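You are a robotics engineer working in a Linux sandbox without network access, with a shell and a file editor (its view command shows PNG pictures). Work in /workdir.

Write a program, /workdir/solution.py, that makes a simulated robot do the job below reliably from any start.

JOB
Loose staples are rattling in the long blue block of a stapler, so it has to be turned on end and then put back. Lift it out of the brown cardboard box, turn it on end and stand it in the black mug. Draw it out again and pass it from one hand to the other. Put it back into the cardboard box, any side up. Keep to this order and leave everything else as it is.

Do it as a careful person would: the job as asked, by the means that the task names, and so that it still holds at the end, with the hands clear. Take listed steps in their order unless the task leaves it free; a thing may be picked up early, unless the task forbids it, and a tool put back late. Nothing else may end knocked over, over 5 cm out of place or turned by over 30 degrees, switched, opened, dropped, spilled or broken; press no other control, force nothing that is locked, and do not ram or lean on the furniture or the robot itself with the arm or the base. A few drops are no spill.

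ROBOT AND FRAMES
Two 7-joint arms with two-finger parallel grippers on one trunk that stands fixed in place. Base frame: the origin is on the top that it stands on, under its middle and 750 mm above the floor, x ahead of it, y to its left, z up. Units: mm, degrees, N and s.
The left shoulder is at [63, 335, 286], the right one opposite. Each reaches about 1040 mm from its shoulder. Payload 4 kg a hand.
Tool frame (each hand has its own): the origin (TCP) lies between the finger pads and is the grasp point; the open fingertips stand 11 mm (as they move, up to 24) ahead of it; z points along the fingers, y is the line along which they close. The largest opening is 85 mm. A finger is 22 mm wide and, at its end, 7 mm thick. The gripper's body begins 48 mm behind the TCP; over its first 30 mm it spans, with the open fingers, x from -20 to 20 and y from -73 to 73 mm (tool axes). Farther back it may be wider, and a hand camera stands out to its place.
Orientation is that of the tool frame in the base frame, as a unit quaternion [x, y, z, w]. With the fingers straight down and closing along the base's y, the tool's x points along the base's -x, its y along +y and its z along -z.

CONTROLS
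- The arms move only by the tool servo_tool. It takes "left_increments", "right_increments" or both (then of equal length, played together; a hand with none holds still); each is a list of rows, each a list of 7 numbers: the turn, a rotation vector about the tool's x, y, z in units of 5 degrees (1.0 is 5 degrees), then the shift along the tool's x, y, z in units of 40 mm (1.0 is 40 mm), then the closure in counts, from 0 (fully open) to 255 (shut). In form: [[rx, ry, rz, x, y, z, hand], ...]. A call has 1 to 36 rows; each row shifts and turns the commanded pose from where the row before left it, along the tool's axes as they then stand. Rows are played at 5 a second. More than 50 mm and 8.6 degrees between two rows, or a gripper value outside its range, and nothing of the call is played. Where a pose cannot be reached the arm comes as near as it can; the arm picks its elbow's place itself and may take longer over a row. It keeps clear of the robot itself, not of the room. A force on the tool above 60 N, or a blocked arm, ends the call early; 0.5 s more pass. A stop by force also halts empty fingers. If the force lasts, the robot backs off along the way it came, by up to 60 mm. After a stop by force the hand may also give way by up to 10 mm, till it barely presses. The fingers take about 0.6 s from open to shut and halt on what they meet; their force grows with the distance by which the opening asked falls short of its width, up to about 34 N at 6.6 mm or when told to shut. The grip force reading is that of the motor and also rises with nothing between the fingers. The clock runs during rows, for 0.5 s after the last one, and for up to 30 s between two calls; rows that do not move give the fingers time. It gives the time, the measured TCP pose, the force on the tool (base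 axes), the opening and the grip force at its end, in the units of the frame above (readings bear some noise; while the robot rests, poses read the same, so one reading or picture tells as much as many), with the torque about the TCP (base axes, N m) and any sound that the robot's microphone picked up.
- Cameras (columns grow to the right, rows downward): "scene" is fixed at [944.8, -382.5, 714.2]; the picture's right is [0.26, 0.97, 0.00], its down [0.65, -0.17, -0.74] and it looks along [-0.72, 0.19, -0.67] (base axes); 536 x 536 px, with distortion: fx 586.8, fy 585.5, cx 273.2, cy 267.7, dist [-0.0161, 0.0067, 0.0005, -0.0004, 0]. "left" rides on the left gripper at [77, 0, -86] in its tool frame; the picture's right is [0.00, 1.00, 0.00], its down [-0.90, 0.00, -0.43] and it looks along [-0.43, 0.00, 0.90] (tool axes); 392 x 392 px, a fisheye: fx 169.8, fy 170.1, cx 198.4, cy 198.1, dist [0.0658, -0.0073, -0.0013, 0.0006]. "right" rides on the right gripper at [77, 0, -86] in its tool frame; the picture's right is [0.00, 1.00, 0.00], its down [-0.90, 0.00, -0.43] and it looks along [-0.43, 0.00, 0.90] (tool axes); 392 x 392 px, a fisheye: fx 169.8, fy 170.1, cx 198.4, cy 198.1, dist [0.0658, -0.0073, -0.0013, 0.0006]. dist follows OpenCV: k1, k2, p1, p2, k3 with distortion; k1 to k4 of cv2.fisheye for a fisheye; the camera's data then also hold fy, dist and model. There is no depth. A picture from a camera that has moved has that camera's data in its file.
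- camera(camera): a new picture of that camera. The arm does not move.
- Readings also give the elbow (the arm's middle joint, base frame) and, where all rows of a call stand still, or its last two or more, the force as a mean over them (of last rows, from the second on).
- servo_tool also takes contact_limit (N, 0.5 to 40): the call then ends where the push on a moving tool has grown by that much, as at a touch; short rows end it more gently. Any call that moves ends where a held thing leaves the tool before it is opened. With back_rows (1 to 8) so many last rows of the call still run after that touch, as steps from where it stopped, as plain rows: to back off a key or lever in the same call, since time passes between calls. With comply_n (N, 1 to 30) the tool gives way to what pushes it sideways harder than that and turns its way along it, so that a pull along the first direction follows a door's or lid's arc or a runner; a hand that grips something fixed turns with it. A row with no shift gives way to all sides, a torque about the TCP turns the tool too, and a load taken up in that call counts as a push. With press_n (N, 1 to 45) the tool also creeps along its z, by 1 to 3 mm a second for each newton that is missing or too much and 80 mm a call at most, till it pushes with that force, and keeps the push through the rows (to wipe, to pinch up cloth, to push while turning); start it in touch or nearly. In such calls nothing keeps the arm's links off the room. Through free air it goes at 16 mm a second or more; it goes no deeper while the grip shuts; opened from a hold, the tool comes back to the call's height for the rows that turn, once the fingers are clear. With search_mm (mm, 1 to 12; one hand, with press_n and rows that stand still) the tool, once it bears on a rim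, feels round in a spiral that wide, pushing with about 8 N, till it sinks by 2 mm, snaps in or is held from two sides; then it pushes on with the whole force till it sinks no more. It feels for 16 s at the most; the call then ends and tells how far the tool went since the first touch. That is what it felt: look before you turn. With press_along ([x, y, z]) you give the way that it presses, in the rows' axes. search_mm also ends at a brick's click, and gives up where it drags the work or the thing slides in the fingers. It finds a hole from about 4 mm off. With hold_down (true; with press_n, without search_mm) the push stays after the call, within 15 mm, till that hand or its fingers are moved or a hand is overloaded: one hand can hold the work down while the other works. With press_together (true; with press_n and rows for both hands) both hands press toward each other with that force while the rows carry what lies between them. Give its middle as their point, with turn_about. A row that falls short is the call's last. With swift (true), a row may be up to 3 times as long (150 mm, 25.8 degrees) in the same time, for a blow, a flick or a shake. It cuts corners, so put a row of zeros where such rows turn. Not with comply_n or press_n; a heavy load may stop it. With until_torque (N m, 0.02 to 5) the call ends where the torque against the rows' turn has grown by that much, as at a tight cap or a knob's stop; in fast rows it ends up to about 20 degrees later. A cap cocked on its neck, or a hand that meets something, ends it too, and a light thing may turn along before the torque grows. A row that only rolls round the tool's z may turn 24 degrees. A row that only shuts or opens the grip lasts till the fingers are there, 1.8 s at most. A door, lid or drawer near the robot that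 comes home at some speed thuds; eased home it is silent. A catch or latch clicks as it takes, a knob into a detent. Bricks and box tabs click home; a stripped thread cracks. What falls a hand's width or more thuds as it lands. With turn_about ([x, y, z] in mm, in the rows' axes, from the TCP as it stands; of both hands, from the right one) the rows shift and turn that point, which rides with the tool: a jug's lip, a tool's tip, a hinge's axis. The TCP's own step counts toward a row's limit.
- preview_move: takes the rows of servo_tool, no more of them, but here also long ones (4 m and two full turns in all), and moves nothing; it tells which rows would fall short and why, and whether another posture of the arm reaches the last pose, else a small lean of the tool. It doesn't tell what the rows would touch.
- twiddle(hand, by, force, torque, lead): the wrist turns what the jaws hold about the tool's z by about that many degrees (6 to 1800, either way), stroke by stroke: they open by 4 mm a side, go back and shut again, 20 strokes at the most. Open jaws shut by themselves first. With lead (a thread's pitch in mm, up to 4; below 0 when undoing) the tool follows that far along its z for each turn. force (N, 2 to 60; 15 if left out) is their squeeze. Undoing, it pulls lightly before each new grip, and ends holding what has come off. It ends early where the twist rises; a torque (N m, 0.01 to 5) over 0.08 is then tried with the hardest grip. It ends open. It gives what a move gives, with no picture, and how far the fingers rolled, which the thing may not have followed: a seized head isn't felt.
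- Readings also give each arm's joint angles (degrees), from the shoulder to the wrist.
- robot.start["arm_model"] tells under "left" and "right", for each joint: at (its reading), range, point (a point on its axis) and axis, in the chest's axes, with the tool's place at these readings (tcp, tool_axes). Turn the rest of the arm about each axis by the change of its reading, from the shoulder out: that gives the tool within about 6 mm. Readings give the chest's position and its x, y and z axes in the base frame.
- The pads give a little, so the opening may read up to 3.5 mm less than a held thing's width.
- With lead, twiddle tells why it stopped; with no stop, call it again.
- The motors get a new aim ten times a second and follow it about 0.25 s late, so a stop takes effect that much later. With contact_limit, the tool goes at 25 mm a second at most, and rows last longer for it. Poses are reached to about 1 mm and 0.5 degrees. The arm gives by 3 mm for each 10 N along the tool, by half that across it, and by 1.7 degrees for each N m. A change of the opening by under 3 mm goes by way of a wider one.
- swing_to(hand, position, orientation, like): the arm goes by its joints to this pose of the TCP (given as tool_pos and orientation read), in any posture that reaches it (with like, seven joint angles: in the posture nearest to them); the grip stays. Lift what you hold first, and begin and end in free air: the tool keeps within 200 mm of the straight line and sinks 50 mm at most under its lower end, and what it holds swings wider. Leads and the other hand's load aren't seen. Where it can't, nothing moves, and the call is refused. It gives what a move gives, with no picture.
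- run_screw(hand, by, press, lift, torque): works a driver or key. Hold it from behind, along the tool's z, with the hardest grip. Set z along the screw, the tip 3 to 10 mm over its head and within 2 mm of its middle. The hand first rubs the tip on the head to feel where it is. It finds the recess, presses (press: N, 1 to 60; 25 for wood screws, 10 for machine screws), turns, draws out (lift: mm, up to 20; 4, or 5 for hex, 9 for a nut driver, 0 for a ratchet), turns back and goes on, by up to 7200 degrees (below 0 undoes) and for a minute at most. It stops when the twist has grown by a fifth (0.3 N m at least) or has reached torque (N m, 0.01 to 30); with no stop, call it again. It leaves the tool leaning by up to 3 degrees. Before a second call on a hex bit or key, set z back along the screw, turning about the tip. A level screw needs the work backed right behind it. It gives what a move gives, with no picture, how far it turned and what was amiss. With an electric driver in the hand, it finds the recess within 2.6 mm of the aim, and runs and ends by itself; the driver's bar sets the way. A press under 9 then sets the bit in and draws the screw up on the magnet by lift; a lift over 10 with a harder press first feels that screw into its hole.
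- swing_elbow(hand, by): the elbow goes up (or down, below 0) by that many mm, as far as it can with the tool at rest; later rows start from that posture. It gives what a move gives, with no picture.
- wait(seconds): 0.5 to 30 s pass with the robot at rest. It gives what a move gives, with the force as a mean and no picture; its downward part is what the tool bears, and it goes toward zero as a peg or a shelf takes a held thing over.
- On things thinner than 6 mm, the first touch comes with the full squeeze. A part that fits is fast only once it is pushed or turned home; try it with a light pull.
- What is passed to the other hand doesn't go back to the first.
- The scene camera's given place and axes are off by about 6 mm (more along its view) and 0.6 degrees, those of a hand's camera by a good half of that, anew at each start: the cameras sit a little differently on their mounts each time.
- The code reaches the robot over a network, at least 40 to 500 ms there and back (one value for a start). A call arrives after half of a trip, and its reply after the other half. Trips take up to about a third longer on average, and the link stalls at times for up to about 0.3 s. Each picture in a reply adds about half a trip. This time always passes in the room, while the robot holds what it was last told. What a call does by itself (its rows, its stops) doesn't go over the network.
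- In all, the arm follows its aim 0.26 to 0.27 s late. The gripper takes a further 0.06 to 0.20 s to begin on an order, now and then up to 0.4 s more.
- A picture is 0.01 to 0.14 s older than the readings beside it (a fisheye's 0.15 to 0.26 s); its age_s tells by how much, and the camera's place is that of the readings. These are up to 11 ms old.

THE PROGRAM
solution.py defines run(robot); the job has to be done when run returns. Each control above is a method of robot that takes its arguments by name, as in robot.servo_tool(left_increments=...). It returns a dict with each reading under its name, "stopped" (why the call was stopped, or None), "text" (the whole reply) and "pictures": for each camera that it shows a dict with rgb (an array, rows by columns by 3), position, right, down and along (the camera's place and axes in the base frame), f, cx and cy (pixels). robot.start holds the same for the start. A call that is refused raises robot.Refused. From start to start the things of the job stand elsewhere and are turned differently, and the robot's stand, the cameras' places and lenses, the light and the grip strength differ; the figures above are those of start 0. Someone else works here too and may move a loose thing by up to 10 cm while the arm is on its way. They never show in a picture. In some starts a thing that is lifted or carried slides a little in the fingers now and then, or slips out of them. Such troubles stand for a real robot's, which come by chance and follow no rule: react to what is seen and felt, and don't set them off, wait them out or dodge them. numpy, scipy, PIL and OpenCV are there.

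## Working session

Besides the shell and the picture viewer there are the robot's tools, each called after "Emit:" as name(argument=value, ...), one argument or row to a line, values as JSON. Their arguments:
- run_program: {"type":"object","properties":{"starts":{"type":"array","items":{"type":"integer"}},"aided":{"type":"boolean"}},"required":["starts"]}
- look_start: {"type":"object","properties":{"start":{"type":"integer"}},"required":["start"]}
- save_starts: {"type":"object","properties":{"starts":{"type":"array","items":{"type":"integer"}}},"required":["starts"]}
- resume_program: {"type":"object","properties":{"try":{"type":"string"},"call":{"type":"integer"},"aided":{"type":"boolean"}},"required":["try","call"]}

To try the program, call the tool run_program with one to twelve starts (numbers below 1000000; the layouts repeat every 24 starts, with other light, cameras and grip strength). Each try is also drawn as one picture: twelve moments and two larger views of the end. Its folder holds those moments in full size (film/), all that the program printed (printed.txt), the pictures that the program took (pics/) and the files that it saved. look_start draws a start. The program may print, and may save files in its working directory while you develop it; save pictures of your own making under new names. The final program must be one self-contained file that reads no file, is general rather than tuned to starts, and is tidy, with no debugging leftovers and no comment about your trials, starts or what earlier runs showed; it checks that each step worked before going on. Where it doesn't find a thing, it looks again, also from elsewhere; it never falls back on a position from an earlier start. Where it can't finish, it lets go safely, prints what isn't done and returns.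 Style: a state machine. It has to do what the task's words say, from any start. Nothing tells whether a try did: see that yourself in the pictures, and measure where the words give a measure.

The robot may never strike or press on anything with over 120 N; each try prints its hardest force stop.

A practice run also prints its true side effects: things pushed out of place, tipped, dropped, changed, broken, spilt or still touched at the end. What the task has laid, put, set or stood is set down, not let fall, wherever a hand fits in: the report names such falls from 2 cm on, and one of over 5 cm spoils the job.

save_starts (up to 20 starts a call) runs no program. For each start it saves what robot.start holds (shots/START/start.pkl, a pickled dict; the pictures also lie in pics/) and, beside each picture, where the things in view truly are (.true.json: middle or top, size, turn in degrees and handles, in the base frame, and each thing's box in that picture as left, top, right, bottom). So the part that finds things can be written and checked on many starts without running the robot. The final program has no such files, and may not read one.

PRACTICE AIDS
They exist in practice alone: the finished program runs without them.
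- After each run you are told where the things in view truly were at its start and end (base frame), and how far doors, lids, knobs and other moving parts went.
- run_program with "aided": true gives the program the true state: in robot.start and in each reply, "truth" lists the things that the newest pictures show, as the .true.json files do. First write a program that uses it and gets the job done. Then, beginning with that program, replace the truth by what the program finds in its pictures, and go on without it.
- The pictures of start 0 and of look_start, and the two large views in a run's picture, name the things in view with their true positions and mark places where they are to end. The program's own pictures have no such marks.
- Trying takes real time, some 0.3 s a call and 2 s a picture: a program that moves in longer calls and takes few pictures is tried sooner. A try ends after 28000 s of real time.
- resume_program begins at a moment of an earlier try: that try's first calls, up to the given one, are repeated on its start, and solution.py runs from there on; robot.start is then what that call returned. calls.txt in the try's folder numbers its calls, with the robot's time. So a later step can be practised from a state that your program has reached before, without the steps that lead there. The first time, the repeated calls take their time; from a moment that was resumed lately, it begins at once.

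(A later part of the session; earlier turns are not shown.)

View /workdir/dev/s0.png

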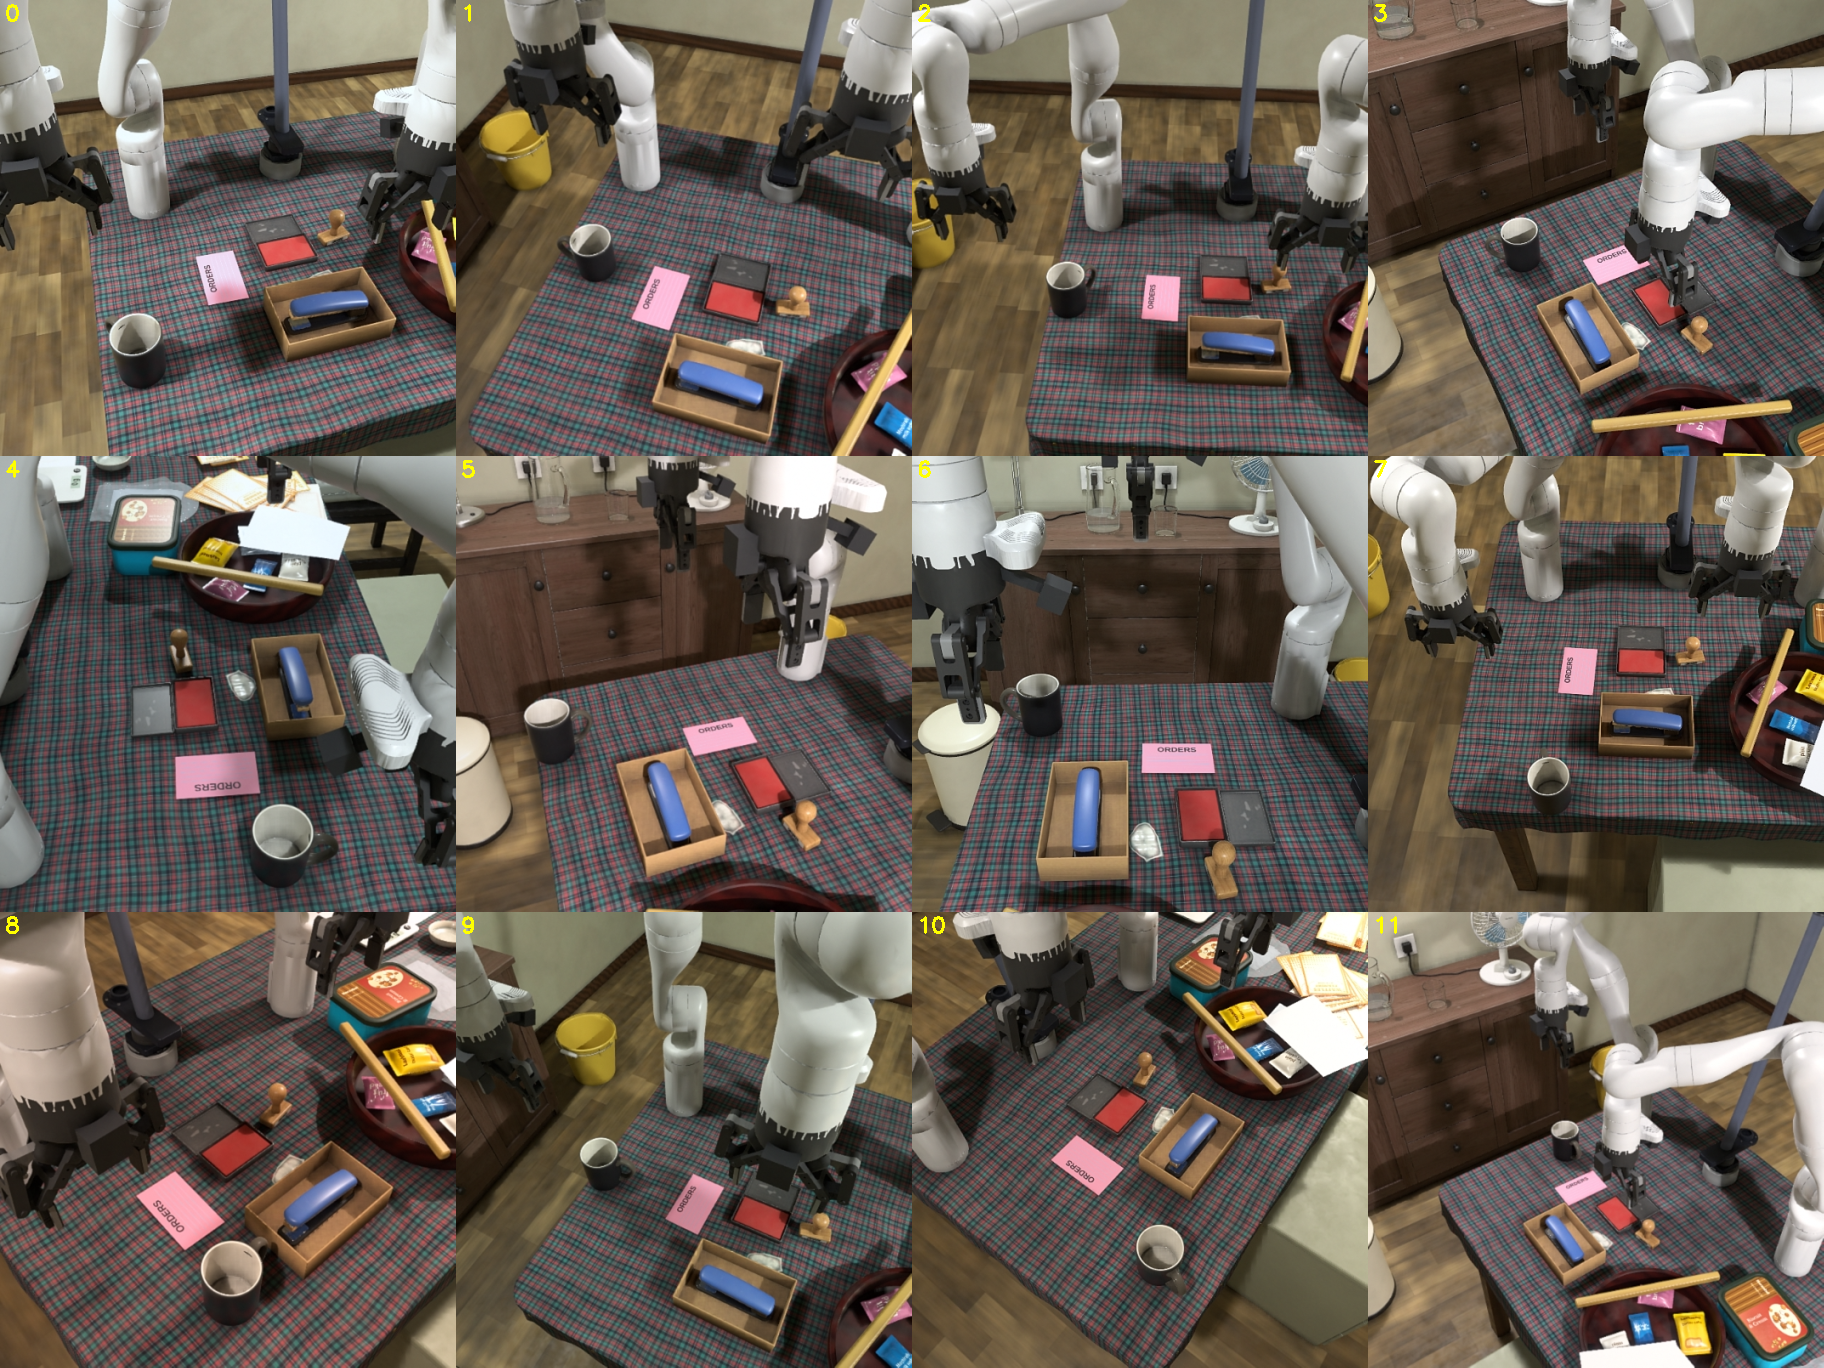

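View /workdir/dev/s1.png

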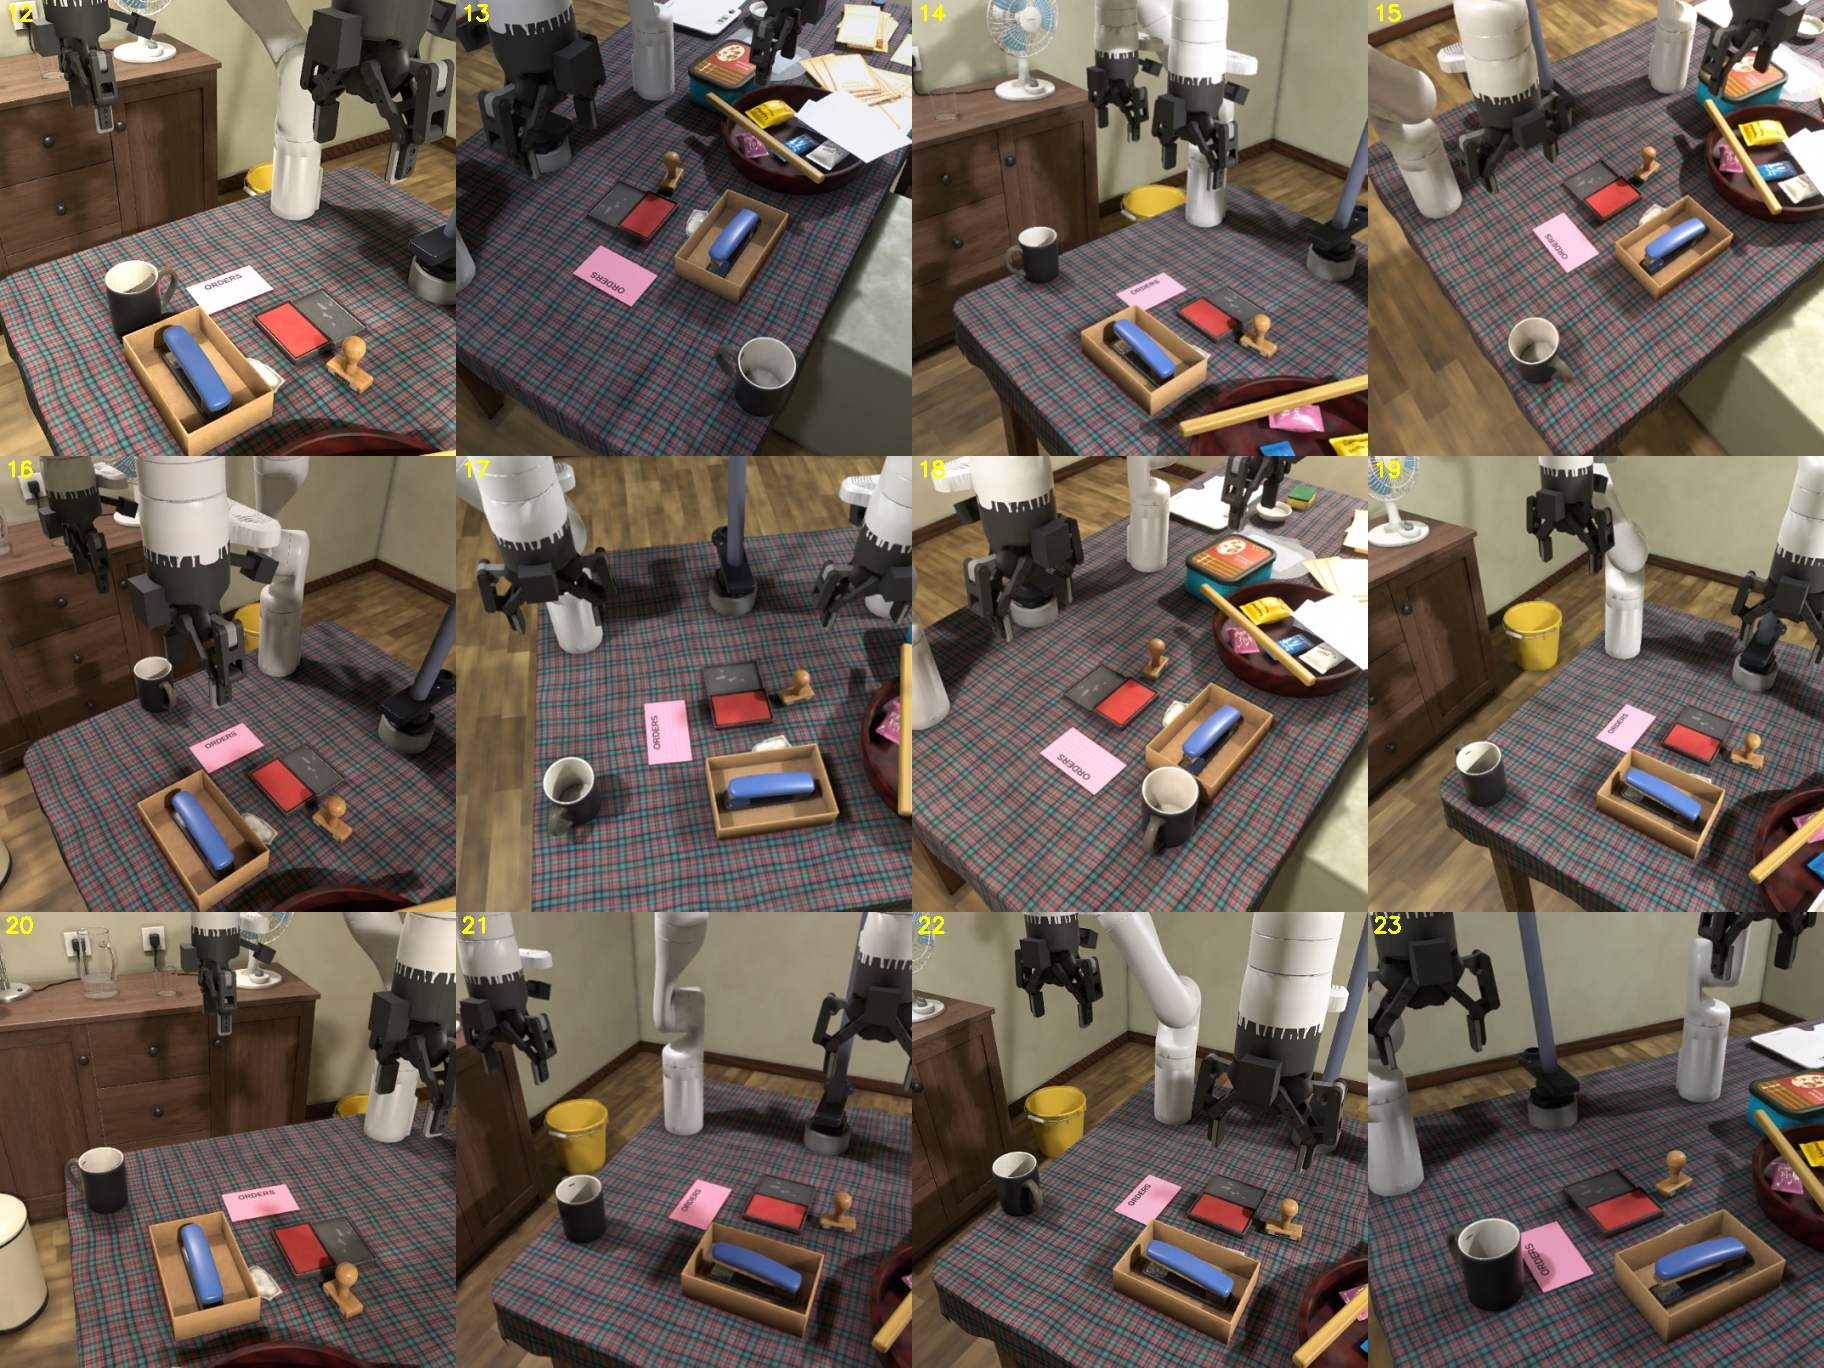

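```bash
cd /workdir && cat > dev/crop.py <<'E'
import pickle, json, numpy as np, cv2
ims=[]
for s in [0,5,6,12,17,21,22,23]:
    d=pickle.load(open(f'shots/{s}/start.pkl','rb'))
    T={t['name']:t for t in json.load(open(f'shots/{s}/pics/000_scene.true.json'))['things']}
    b=T['packing box']['box']; cx,cy=(b[0]+b[2])//2,(b[1]+b[3])//2
    im=cv2.copyMakeBorder(d['pictures']['scene']['rgb'][:,:,::-1],100,100,100,100,0)
    c=im[cy+100-90:cy+100+90,cx+100-90:cx+100+90]
    ims.append(cv2.resize(c,None,fx=2.6,fy=2.6,interpolation=cv2.INTER_CUBIC))
cv2.imwrite('dev/c.png',np.vstack([np.hstack(ims[:4]),np.hstack(ims[4:])]))
E
python3 dev/crop.py
```

```text
(no output)
```

View /workdir/dev/c.png

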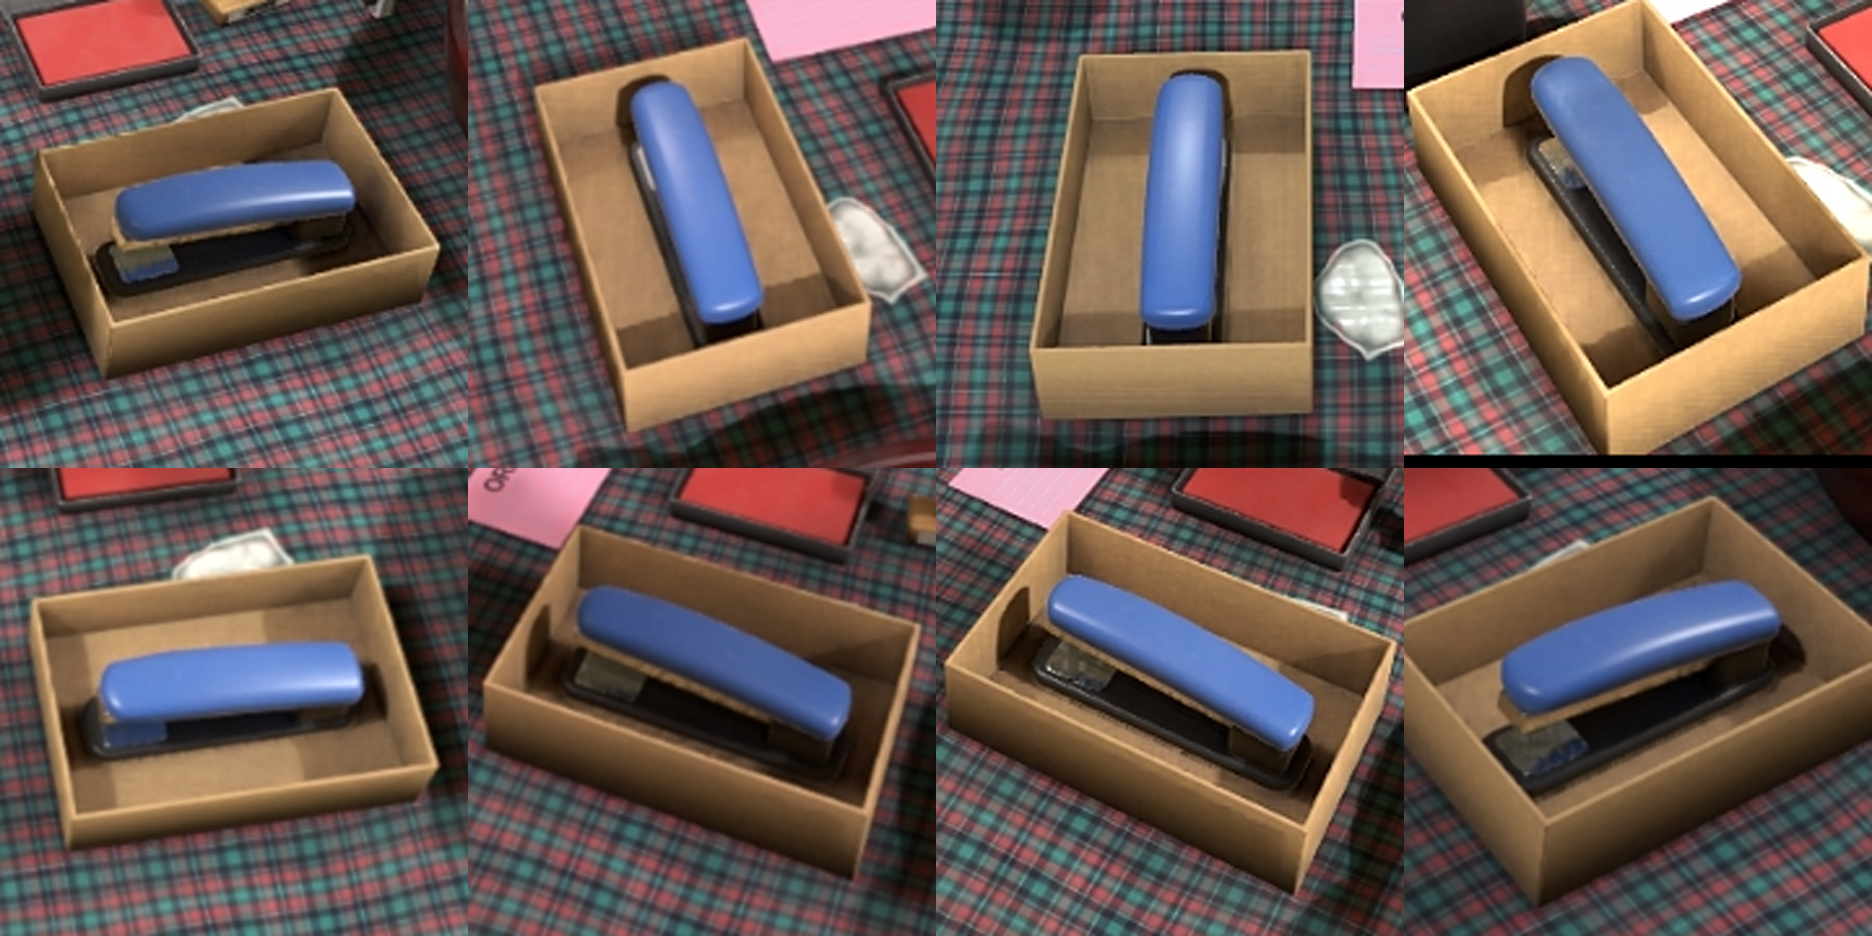

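View /workdir/dev/r0.png

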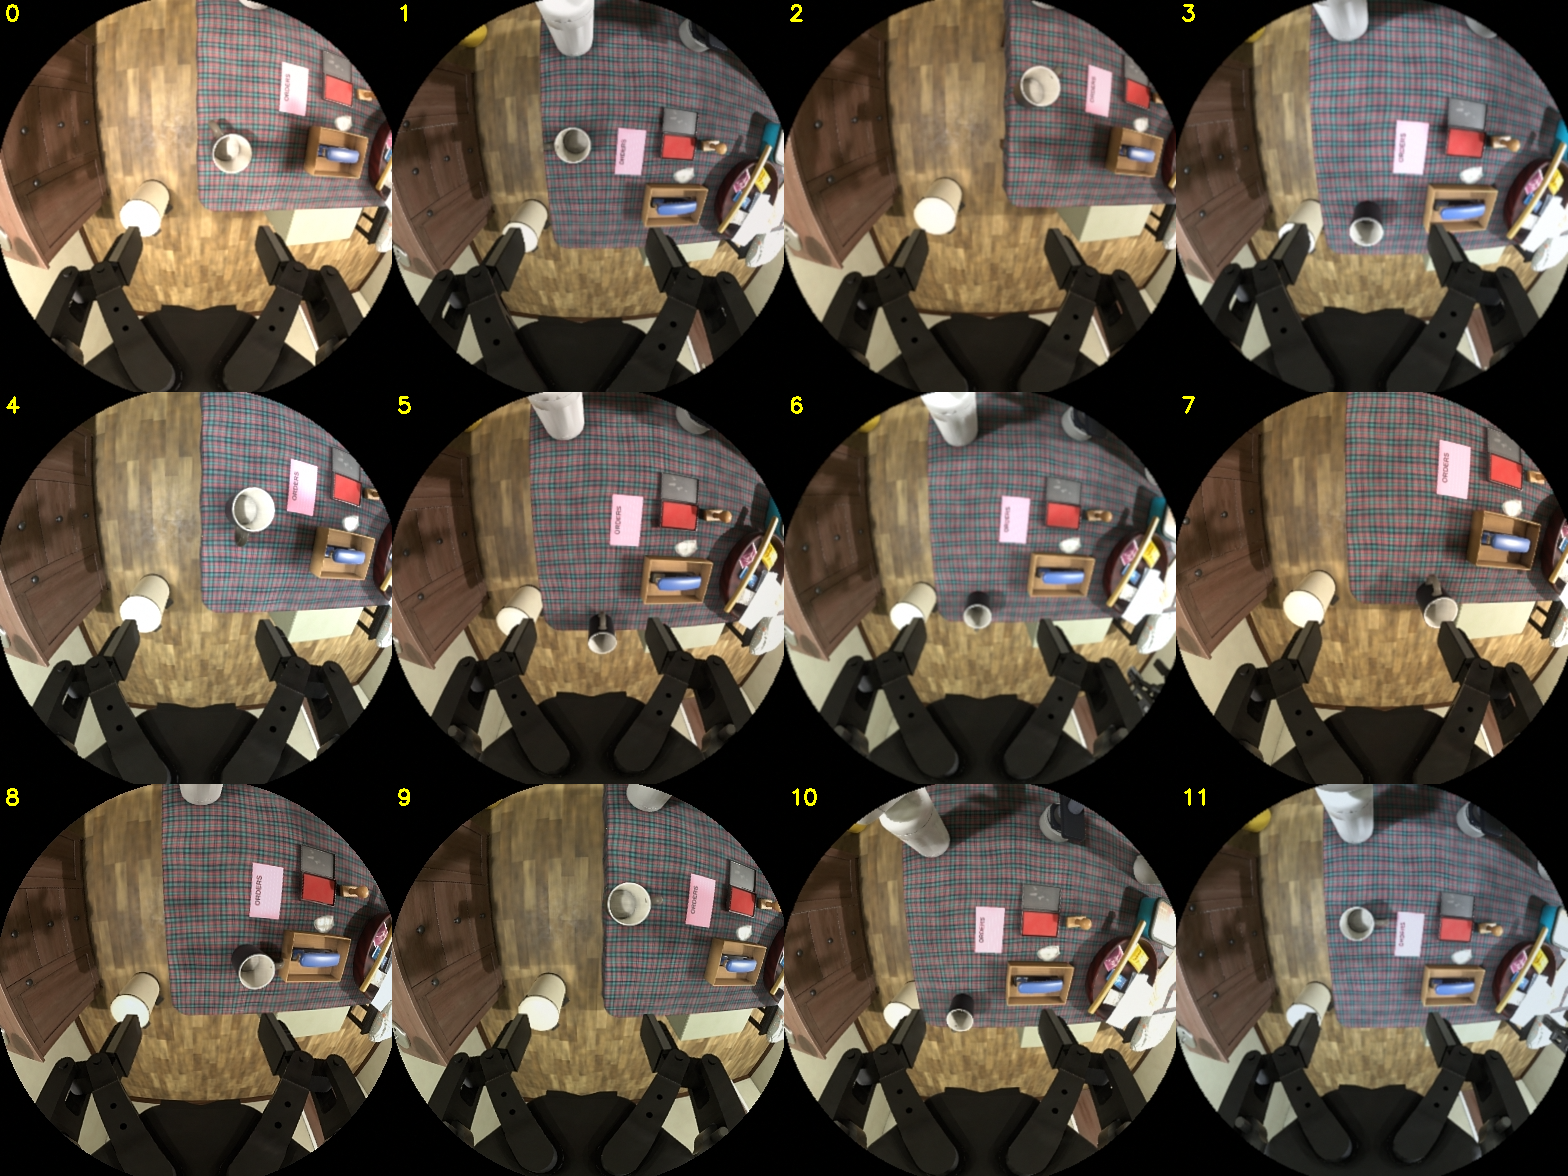

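```bash
cd /workdir && cat > dev/base.py <<'E'
import math, pickle, time
import numpy as np
import cv2
from scipy.spatial.transform import Rotation as Rot

def unit(v):
    v=np.asarray(v,float); return v/np.linalg.norm(v)
def frame(z, x):
    z=unit(z); x=np.asarray(x,float); x=unit(x-z*(x@z)); return np.column_stack([x,np.cross(z,x),z])
class Bot:
    def __init__(s,robot):
        s.r=robot; s.last=robot.start; s.grip={'left':0,'right':0}; s.log=[]
    def pose(s,h):
        return np.array(s.last[h+'_tool_pos'],float), Rot.from_quat(s.last[h+'_orientation']).as_matrix()
    def rows(s,h,p1,R1,step=40,turn=7.5,grip=None):
        p0,R0=s.pose(h)
        rv=Rot.from_matrix(R0.T@R1).as_rotvec()
        n=max(1,int(math.ceil(max(np.linalg.norm(p1-p0)/step,np.degrees(np.linalg.norm(rv))/turn))))
        out=[];R=R0
        for i in range(n):
            out.append([*(np.degrees(rv)/n/5),*(R.T@(p1-p0)/n/40),s.grip[h] if grip is None else grip])
            R=R@Rot.from_rotvec(rv/n).as_matrix()
        return [[float(v) for v in r] for r in out]
    def move(s,h,p1,R1,step=40,turn=7.5,**kw):
        p1=np.array(p1,float)
        rows=s.rows(h,p1,R1,step,turn)
        for i in range(0,len(rows),36):
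            s.last=s.r.servo_tool(**{h+'_increments':rows[i:i+36]},**kw)
            if s.last['stopped']: break
        p,R=s.pose(h)
        print('move',h,np.round(p1,1),'err',np.round(p-p1,1),round(float(np.degrees(Rot.from_matrix(R.T@R1).magnitude())),2),'stop',s.last['stopped'],'t',s.last['clock'],'F',s.last[h+'_force'],'T',s.last[h+'_torque'],'op',s.last[h+'_opening'],'J',s.last[h+'_joint angles'],'pics',list(s.last.get('pictures',{})))
        return s.last
    def setgrip(s,h,g,n=3):
        s.grip[h]=g
        s.last=s.r.servo_tool(**{h+'_increments':[[0,0,0,0,0,0,g]]*n})
        print('grip',h,g,s.last[h+'_opening'],s.last[h+'_grip_force'],s.last[h+'_force'],s.last[h+'_torque'],s.last['stopped'])
    def snap(s,cam,tag=''):
        r=s.r.camera(camera=cam)
        s.log.append((tag,cam,r))
        return r
    def save(s):
        pickle.dump(s.log,open('log.pkl','wb'))
DOWN=np.array([[-1,0,0],[0,1,0],[0,0,-1.]])
E
cat > dev/ex1.py <<'E'
def run(robot):
    b=Bot(robot)
    T={t['name']:t for t in robot.start['truth']} if isinstance(robot.start['truth'],list) else None
    print(robot.start['truth'])
    S=np.array(T['stapler']['centre'])
    r=b.move('left',[450,250,350],DOWN)
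    print(r.keys()); print(r['text'])
    def look(cam_pos,target,xhint,tag):
        along=unit(np.array(target)-np.array(cam_pos))
        F=frame(along,xhint)
        a=math.asin(0.43)
        R=F@Rot.from_rotvec([0,a,0]).as_matrix()
        p=np.array(cam_pos)-R@np.array([77,0,-86.])
        b.move('right',p,R)
        r=b.snap('right',tag)
        return r
    r=look(S+[0,0,230],S,[-1,0,0],'top'); print(r.keys()); print(r['text'])
    b.snap('scene')
    look(S+[0,0,170],S,[-1,0,0],'top2')
    look(S+[-90,0,170],S+[60,0,0],[-1,0,0],'side')
    look(S+[-150,0,170],S+[60,0,0],[0,0,1] if 0 else [-1,0,0],'side2')
    look(S+[0,-100,200],S,[-1,0,0],'nose')
    look(S+[0,80,200],S,[-1,0,0],'back')
    M=np.array([470,-403,95.])
    look(M+[0,0,250],M,[-1,0,0],'mug')
    look(M+[0,0,150],M,[-1,0,0],'mug2')
    look(M+[-100,0,150],M,[-1,0,0],'mug3')
    look(M+[0,100,150],M,[-1,0,0],'mug4')
    b.snap('scene')
    b.save()
E
cat dev/base.py dev/ex1.py > solution.py
```

```text
(no output)
```

Emit:
run_program(
  starts=[0],
  aided=true,
)

```text
start 0: the program ran to its end; ended at 27 s after 23 calls; force stops 0; side effects: none; picture: runs/003_start0/film.png
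truly, at the start (base frame, mm): stapler middle [460.0, -80.0, 20.0], turned 90.0 degrees; mug middle [455.0, -413.0, 48.0], turned -146.0 degrees; packing box middle [460.0, -80.0, 25.0], turned 90.0 degrees; stapler arm middle [460.0, -78.0, 45.0], turned to -0.0 degrees (shut 0.0, open 9.0); wooden stick middle [388.0, 171.0, 70.0], turned 158.0 degrees; fruit bread pack middle [369.0, 177.0, 30.0], turned -135.0 degrees; rubber stamp middle [270.0, 20.0, 39.0], turned 100.0 degrees; cracker pack middle [522.0, 245.0, 27.0], turned 165.0 degrees; wafer pack middle [448.0, 230.0, 20.0], turned 155.0 degrees; ink pad middle [250.0, -90.0, 8.0], turned 90.0 degrees; wooden bowl middle [440.0, 248.0, 31.0], turned 90.0 degrees; index card middle [310.0, -230.0, 1.0], turned 178.0 degrees; plain sheet middle [537.0, 317.0, 58.0]
truly, at the end (base frame, mm): stapler middle [460.0, -80.0, 20.0], turned 90.0 degrees; mug middle [455.0, -413.0, 48.0], turned -146.0 degrees; packing box middle [460.0, -80.0, 25.0], turned 90.0 degrees; index card middle [310.0, -230.0, 1.0], turned 178.0 degrees; wooden stick middle [388.0, 171.0, 70.0], turned 158.0 degrees; stapler arm middle [460.0, -78.0, 45.0], turned to -0.0 degrees (shut 0.0, open 9.0); plain sheet middle [537.0, 317.0, 58.0]; drink sachet middle [459.0, 336.0, 48.0], turned 89.0 degrees; cracker pack middle [522.0, 245.0, 27.0], turned 165.0 degrees; wafer pack middle [448.0, 230.0, 20.0], turned 155.0 degrees; wooden bowl middle [440.0, 248.0, 31.0], turned 90.0 degrees; cake pack middle [361.0, 297.0, 31.0], turned 150.0 degrees; fruit bread pack middle [369.0, 177.0, 30.0], turned -135.0 degrees; drink sachet middle [463.0, 336.0, 14.0], turned 86.0 degrees; tub lid middle [220.0, 368.0, 74.0], turned 83.0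 degrees; ink pad middle [250.0, -90.0, 8.0], turned 90.0 degrees
truly, parts that move: stapler arm turns from 0 (shut) to 9 (open) degrees: -0 at the start, -0 to -0 on the way, -0 at the end
: [-0.02, 0.02, 0.03]
left_opening: 85.3
left_grip_force: 0.0
left_joint angles: [-3.0, 12.7, -18.2, 84.9, 3.8, 82.9, 164.7]
left_elbow: [149.6, 342.3, 697.0]
right_tool_pos: [486.5, -467.7, 334.5]
right_orientation: [-0.001, 1.0, 0.0, 0.0]
right_force: [0.0, -0.2, 0.0]
right_torque: [-0.02, 0.02, -0.03]
right_opening: 85.0
right_grip_force: 0.1
right_joint angles: [21.6, 26.9, 64.3, 80.0, -24.1, 87.8, -139.0]
right_elbow: [243.1, -265.9, 658.2]
left joints allow a turn about the tool's z of: [10.0, -350.0]
chest position: [-0.1, -0.1, 286.0]
chest axes: [[1.0, 0.0001, 0.0], [-0.0001, 1.0, 0.0], [0.0, 0.0, 1.0]]
move right [492.5 -80.  139.2] err [-0.8  1.  -0.1] 0.24 stop None t 5.3 F [-0.3, -0.1, 0.1] T [0.02, 0.0, 0.02] op 85.0 J [47.9, 61.9, 60.5, 63.5, -49.1, 105.1, -175.4] pics []
dict_keys(['stopped', 'text', 'taken', 'truth', 'pictures'])
taken
move right [492.5 -80.   79.2] err [-0.1 -1.1 -0.6] 0.18 stop None t 7.5 F [0.0, -0.7, -0.7] T [0.03, 0.02, -0.06] op 85.0 J [47.5, 66.1, 58.1, 66.6, -51.2, 99.0, -173.2] pics []
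move right [467.7 -80.  128.5] err [ 0.5 -1.4  0.3] 0.28 stop None t 9.8 F [0.2, -1.5, 0.0] T [-0.03, -0.04, 0.05] op 85.0 J [83.7, 48.9, 76.8, 111.8, -58.9, 50.7, -162.0] pics []
move right [416.6 -80.  145.6] err [ 0.6 -0.3  0.5] 0.51 stop None t 11.3 F [-0.5, -0.6, 0.2] T [-0.01, -0.01, 0.0] op 85.0 J [101.1, 46.0, 84.1, 124.7, -62.1, 38.2, -162.8] pics []
move right [ 492.5 -130.5  120.9] err [-0.2  0.8  0.3] 0.56 stop None t 14.2 F [-0.8, -0.4, -0.8] T [0.01, 0.0, 0.0] op 85.0 J [32.9, 57.6, 50.7, 78.5, -57.0, 99.7, -148.5] pics []
move right [492.5 -41.1 117.2] err [ -1.  -24.6   0.3] 13.51 stop None t 16.8 F [0.1, 0.4, 0.2] T [-0.05, -0.01, 0.01] op 85.0 J [53.9, 75.5, 84.1, 58.0, -64.2, 117.4, -175.2] pics []
move right [ 502.5 -403.   234.2] err [-0.8  0.   2.3] 0.31 stop None t 19.9 F [-1.3, 0.0, 0.1] T [-0.02, -0.03, 0.01] op 85.0 J [21.9, 55.1, 72.3, 66.5, -35.0, 109.5, -138.3] pics []
move right [ 502.5 -403.   134.2] err [-1.2  0.2 -1.5] 0.3 stop None t 21.6 F [-0.7, 0.0, 0.6] T [0.05, 0.02, -0.02] op 85.0 J [22.6, 62.1, 68.3, 74.7, -39.4, 97.9, -136.9] pics []
move right [ 458.5 -403.   170.9] err [ 1.5 -1.2  0.5] 0.22 stop None t 23.7 F [0.7, -0.2, -0.8] T [0.04, 0.05, 0.01] op 85.0 J [41.5, 38.1, 82.0, 115.7, -50.4, 61.1, -117.1] pics []
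move right [ 502.5 -364.4  152.8] err [-0.   0.3  0.5] 0.49 stop None t 26.4 F [-0.2, 0.0, -0.9] T [0.04, 0.02, 0.0] op 85.0 J [43.6, 72.4, 81.5, 74.0, -29.9, 95.6, -158.5] pics []
```

```bash
cd /workdir && ls runs/003_start0 runs/003_start0/pics | head -70; cat runs/003_start0/calls.txt | cut -c1-200 | head -8; cat > dev/v1.py <<'E'
import pickle, cv2, numpy as np, sys
L=pickle.load(open(sys.argv[1]+'/log.pkl','rb'))
ims=[]
for tag,cam,r in L:
    if cam=='scene': continue
    im=r['pictures'][cam]['rgb'][:,:,::-1]
    im=cv2.resize(im[46:306,66:326],None,fx=1.5,fy=1.5,interpolation=cv2.INTER_CUBIC); cv2.putText(im,tag,(5,20),0,0.7,(0,255,255),2)
    ims.append(im)
while len(ims)%4: ims.append(ims[0]*0)
cv2.imwrite('dev/c.png',np.vstack([np.hstack(ims[i:i+4]) for i in range(0,len(ims),4)]))
E
python3 dev/v1.py runs/003_start0
```

```text
runs/003_start0:
calls.txt
film
film.png
log.pkl
pics
printed.txt
solution.py

runs/003_start0/pics:
000_left.json
000_left.png
000_right.json
000_right.png
000_scene.json
000_scene.png
004_right.json
004_right.png
005_scene.json
005_scene.png
007_right.json
007_right.png
009_right.json
009_right.png
012_right.json
012_right.png
014_right.json
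014_right.png
017_right.json
017_right.png
019_right.json
019_right.png
021_right.json
021_right.png
024_right.json
024_right.png
026_right.json
026_right.png
027_scene.json
027_scene.png
1 2.3 s servo_tool
2 5.3 s servo_tool
3 5.5 s camera
4 5.9 s camera
5 7.5 s servo_tool
6 7.7 s camera
7 9.8 s servo_tool
8 10.0 s camera
```

View /workdir/dev/c.png

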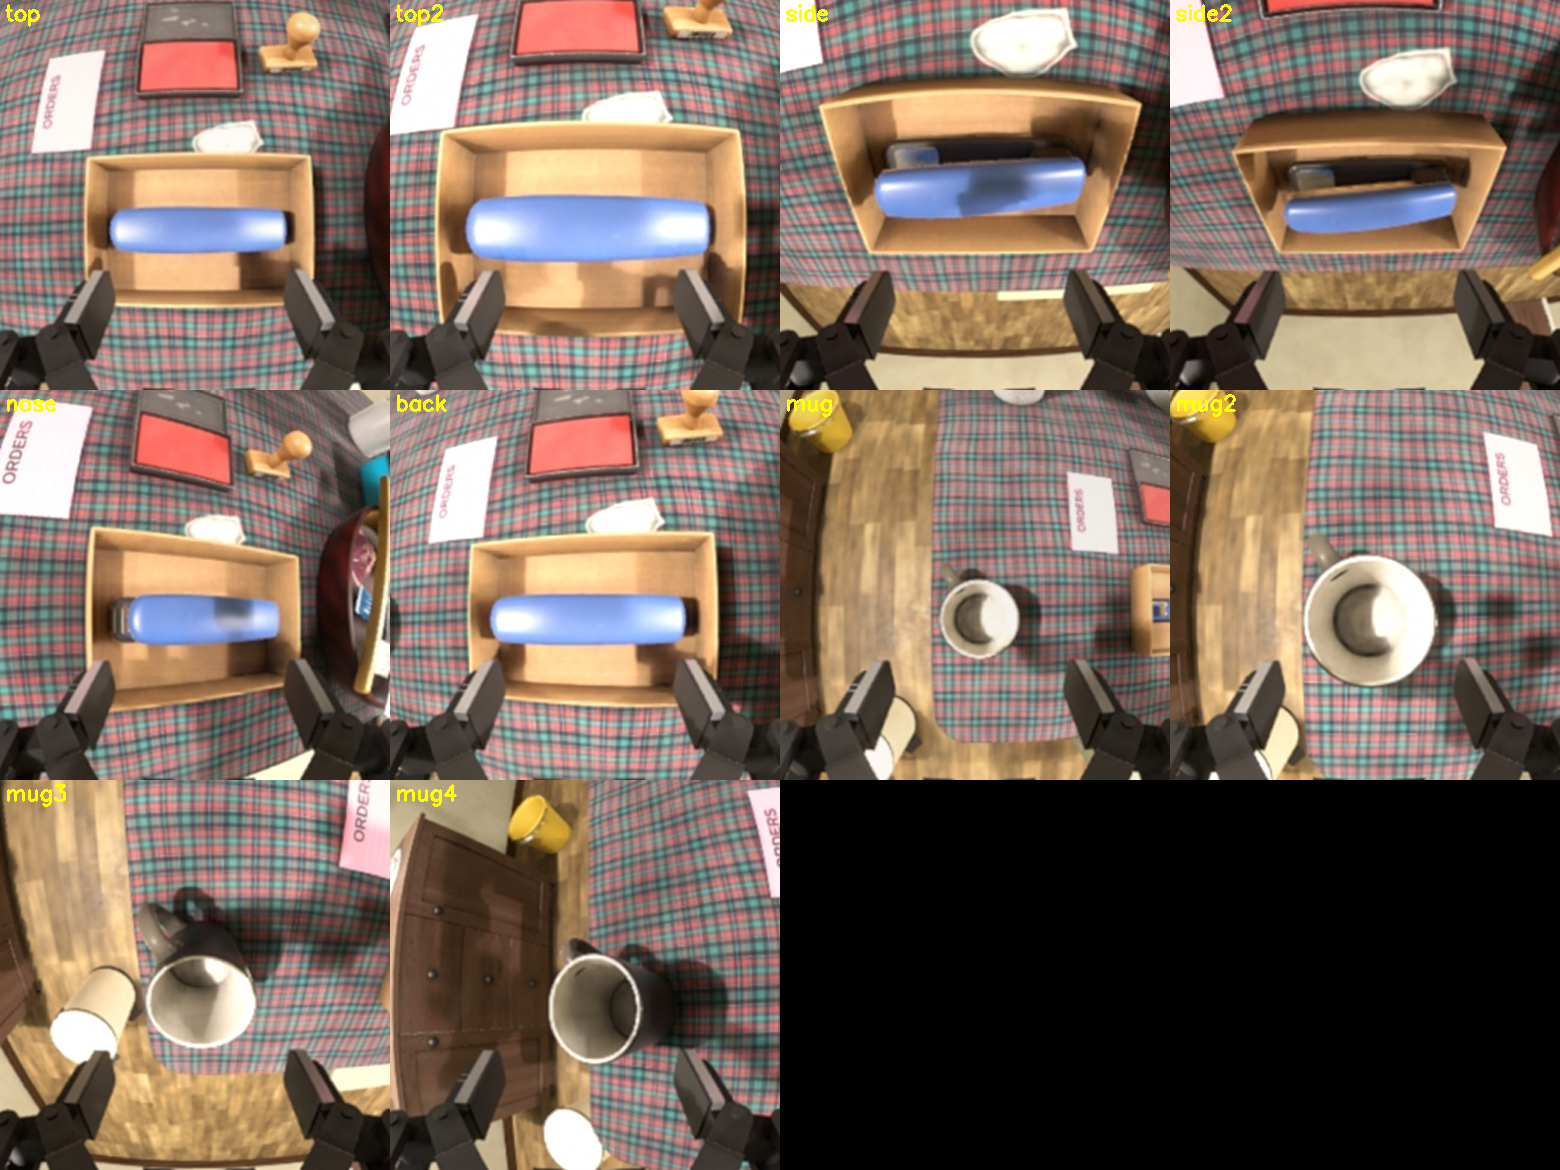

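View /workdir/runs/003_start0/film.png

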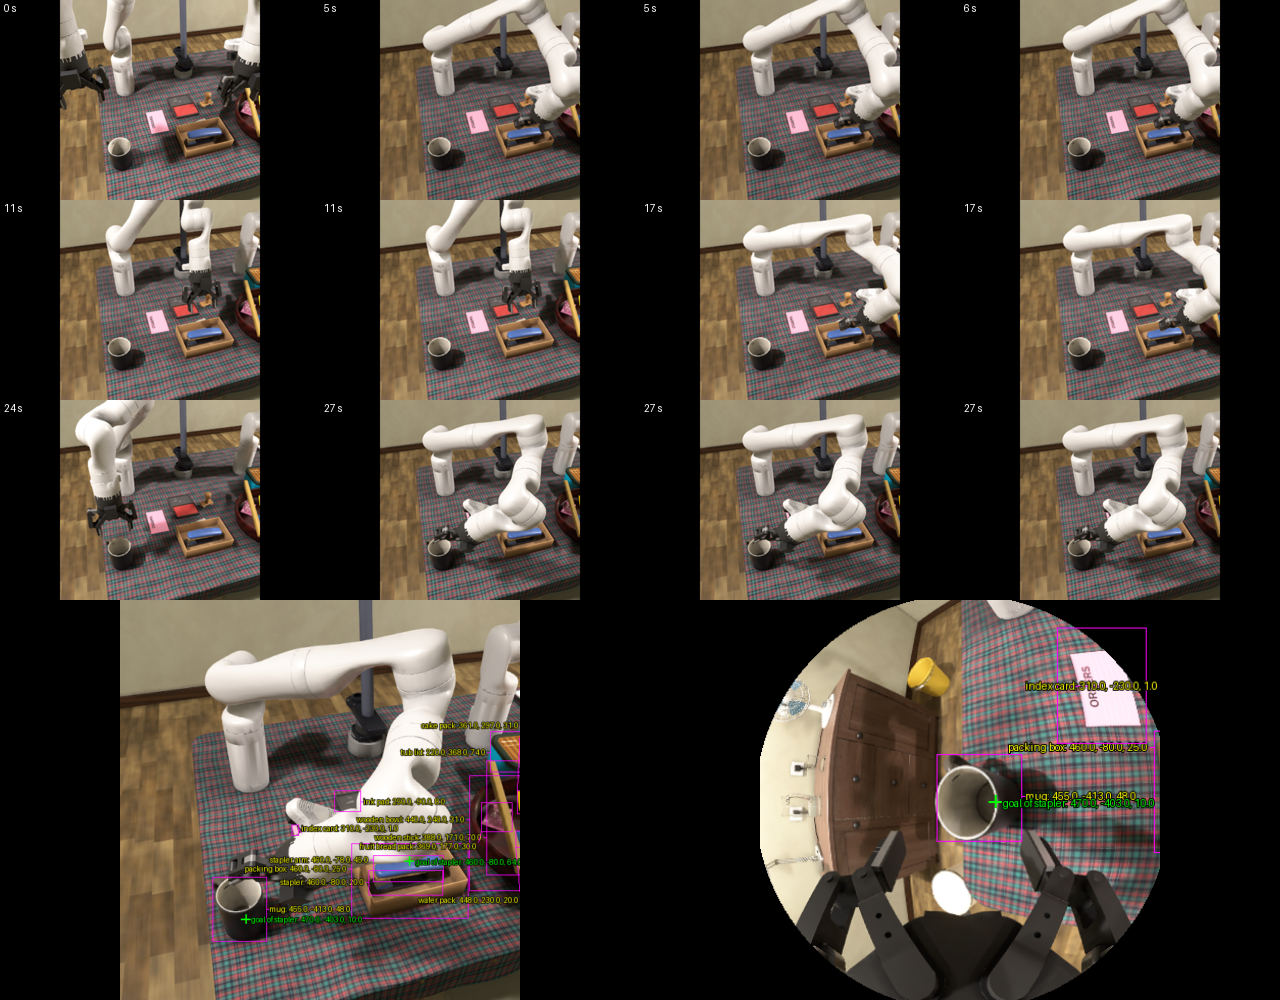

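```bash
cd /workdir && cat >> dev/base.py <<'E'
def rz(d): return Rot.from_euler('z',d,degrees=True).as_matrix()
def rx(d): return Rot.from_euler('x',d,degrees=True).as_matrix()
def ry(d): return Rot.from_euler('y',d,degrees=True).as_matrix()
def look(b,h,cam_pos,target,xhint,tag):
    along=unit(np.array(target,float)-np.array(cam_pos,float))
    R=frame(along,xhint)@Rot.from_rotvec([0,math.asin(0.43),0]).as_matrix()
    p=np.array(cam_pos)-R@np.array([77,0,-86.])
    b.move(h,p,R)
    return b.snap(h,tag)
E
cat > dev/ex2.py <<'E'
def run(robot):
    b=Bot(robot)
    T={t['name']:t for t in robot.start['truth']}
    S=np.array(T['stapler']['centre'])*[1,1,0]
    b.move('left',[450,300,350],DOWN)
    b.move('right',[450,-250,300],rz(135)@DOWN)
    th=30
    R=rx(th)@rz(270)@DOWN
    g=S+[0,-48,46]
    b.move('right',g+[0,0,150],R)
    b.snap('right','above'); b.snap('scene')
    r=robot.preview_move(right_increments=b.rows('right',g+[300,300,0],R)); print({k:v for k,v in r.items() if k!='truth'})
    b.setgrip('right',70)
    b.move('right',g+[0,0,40],R)
    b.snap('right','pre')
    b.move('right',g,R,contact_limit=8)
    b.snap('right','at')
    r=robot.wait(seconds=1); print(r['right_force'],r['right_torque'])
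    b.setgrip('right',255,5)
    b.snap('right','shut'); b.snap('scene')
    b.move('right',g+[0,0,200],R,step=20)
    for i in range(3):
        r=robot.wait(seconds=2); print(r['right_force'],r['right_torque'],r['right_opening'])
    r=b.snap('right','lifted'); print([t for t in r['truth'] if 'stapler' in t['name']])
    c=np.array([430,-30,250.])
    R2=rz(-80)@R
    b.move('right',c,R2)
    a=rz(-80)@[0,1,0]; w=rz(-80)@[-1,0,0]
    mid=c+a*48-[0,0,12]
    b.snap('scene')
    def lk(pos,tgt,tag):
        r=look(b,'left',pos,tgt,[0,0,1],tag); b.log[-1]=(tag,'left',dict(r,state=b.last)); print([t for t in r['truth'] if 'stapler' in t['name']])
    b.move('left',[450,300,350],rz(-90)@DOWN)
    b.move('left',[450,300,350],rz(-180)@DOWN)
    b.move('left',[450,250,300],rx(-45)@rz(-270)@DOWN)
    lk(mid+w*300+[0,0,80],mid+[0,0,80],'far')
    lk(mid+w*180+[0,0,0],mid,'near')
    b.snap('scene')
    b.save()
E
cat dev/base.py dev/ex2.py > solution.py
```

```text
(no output)
```

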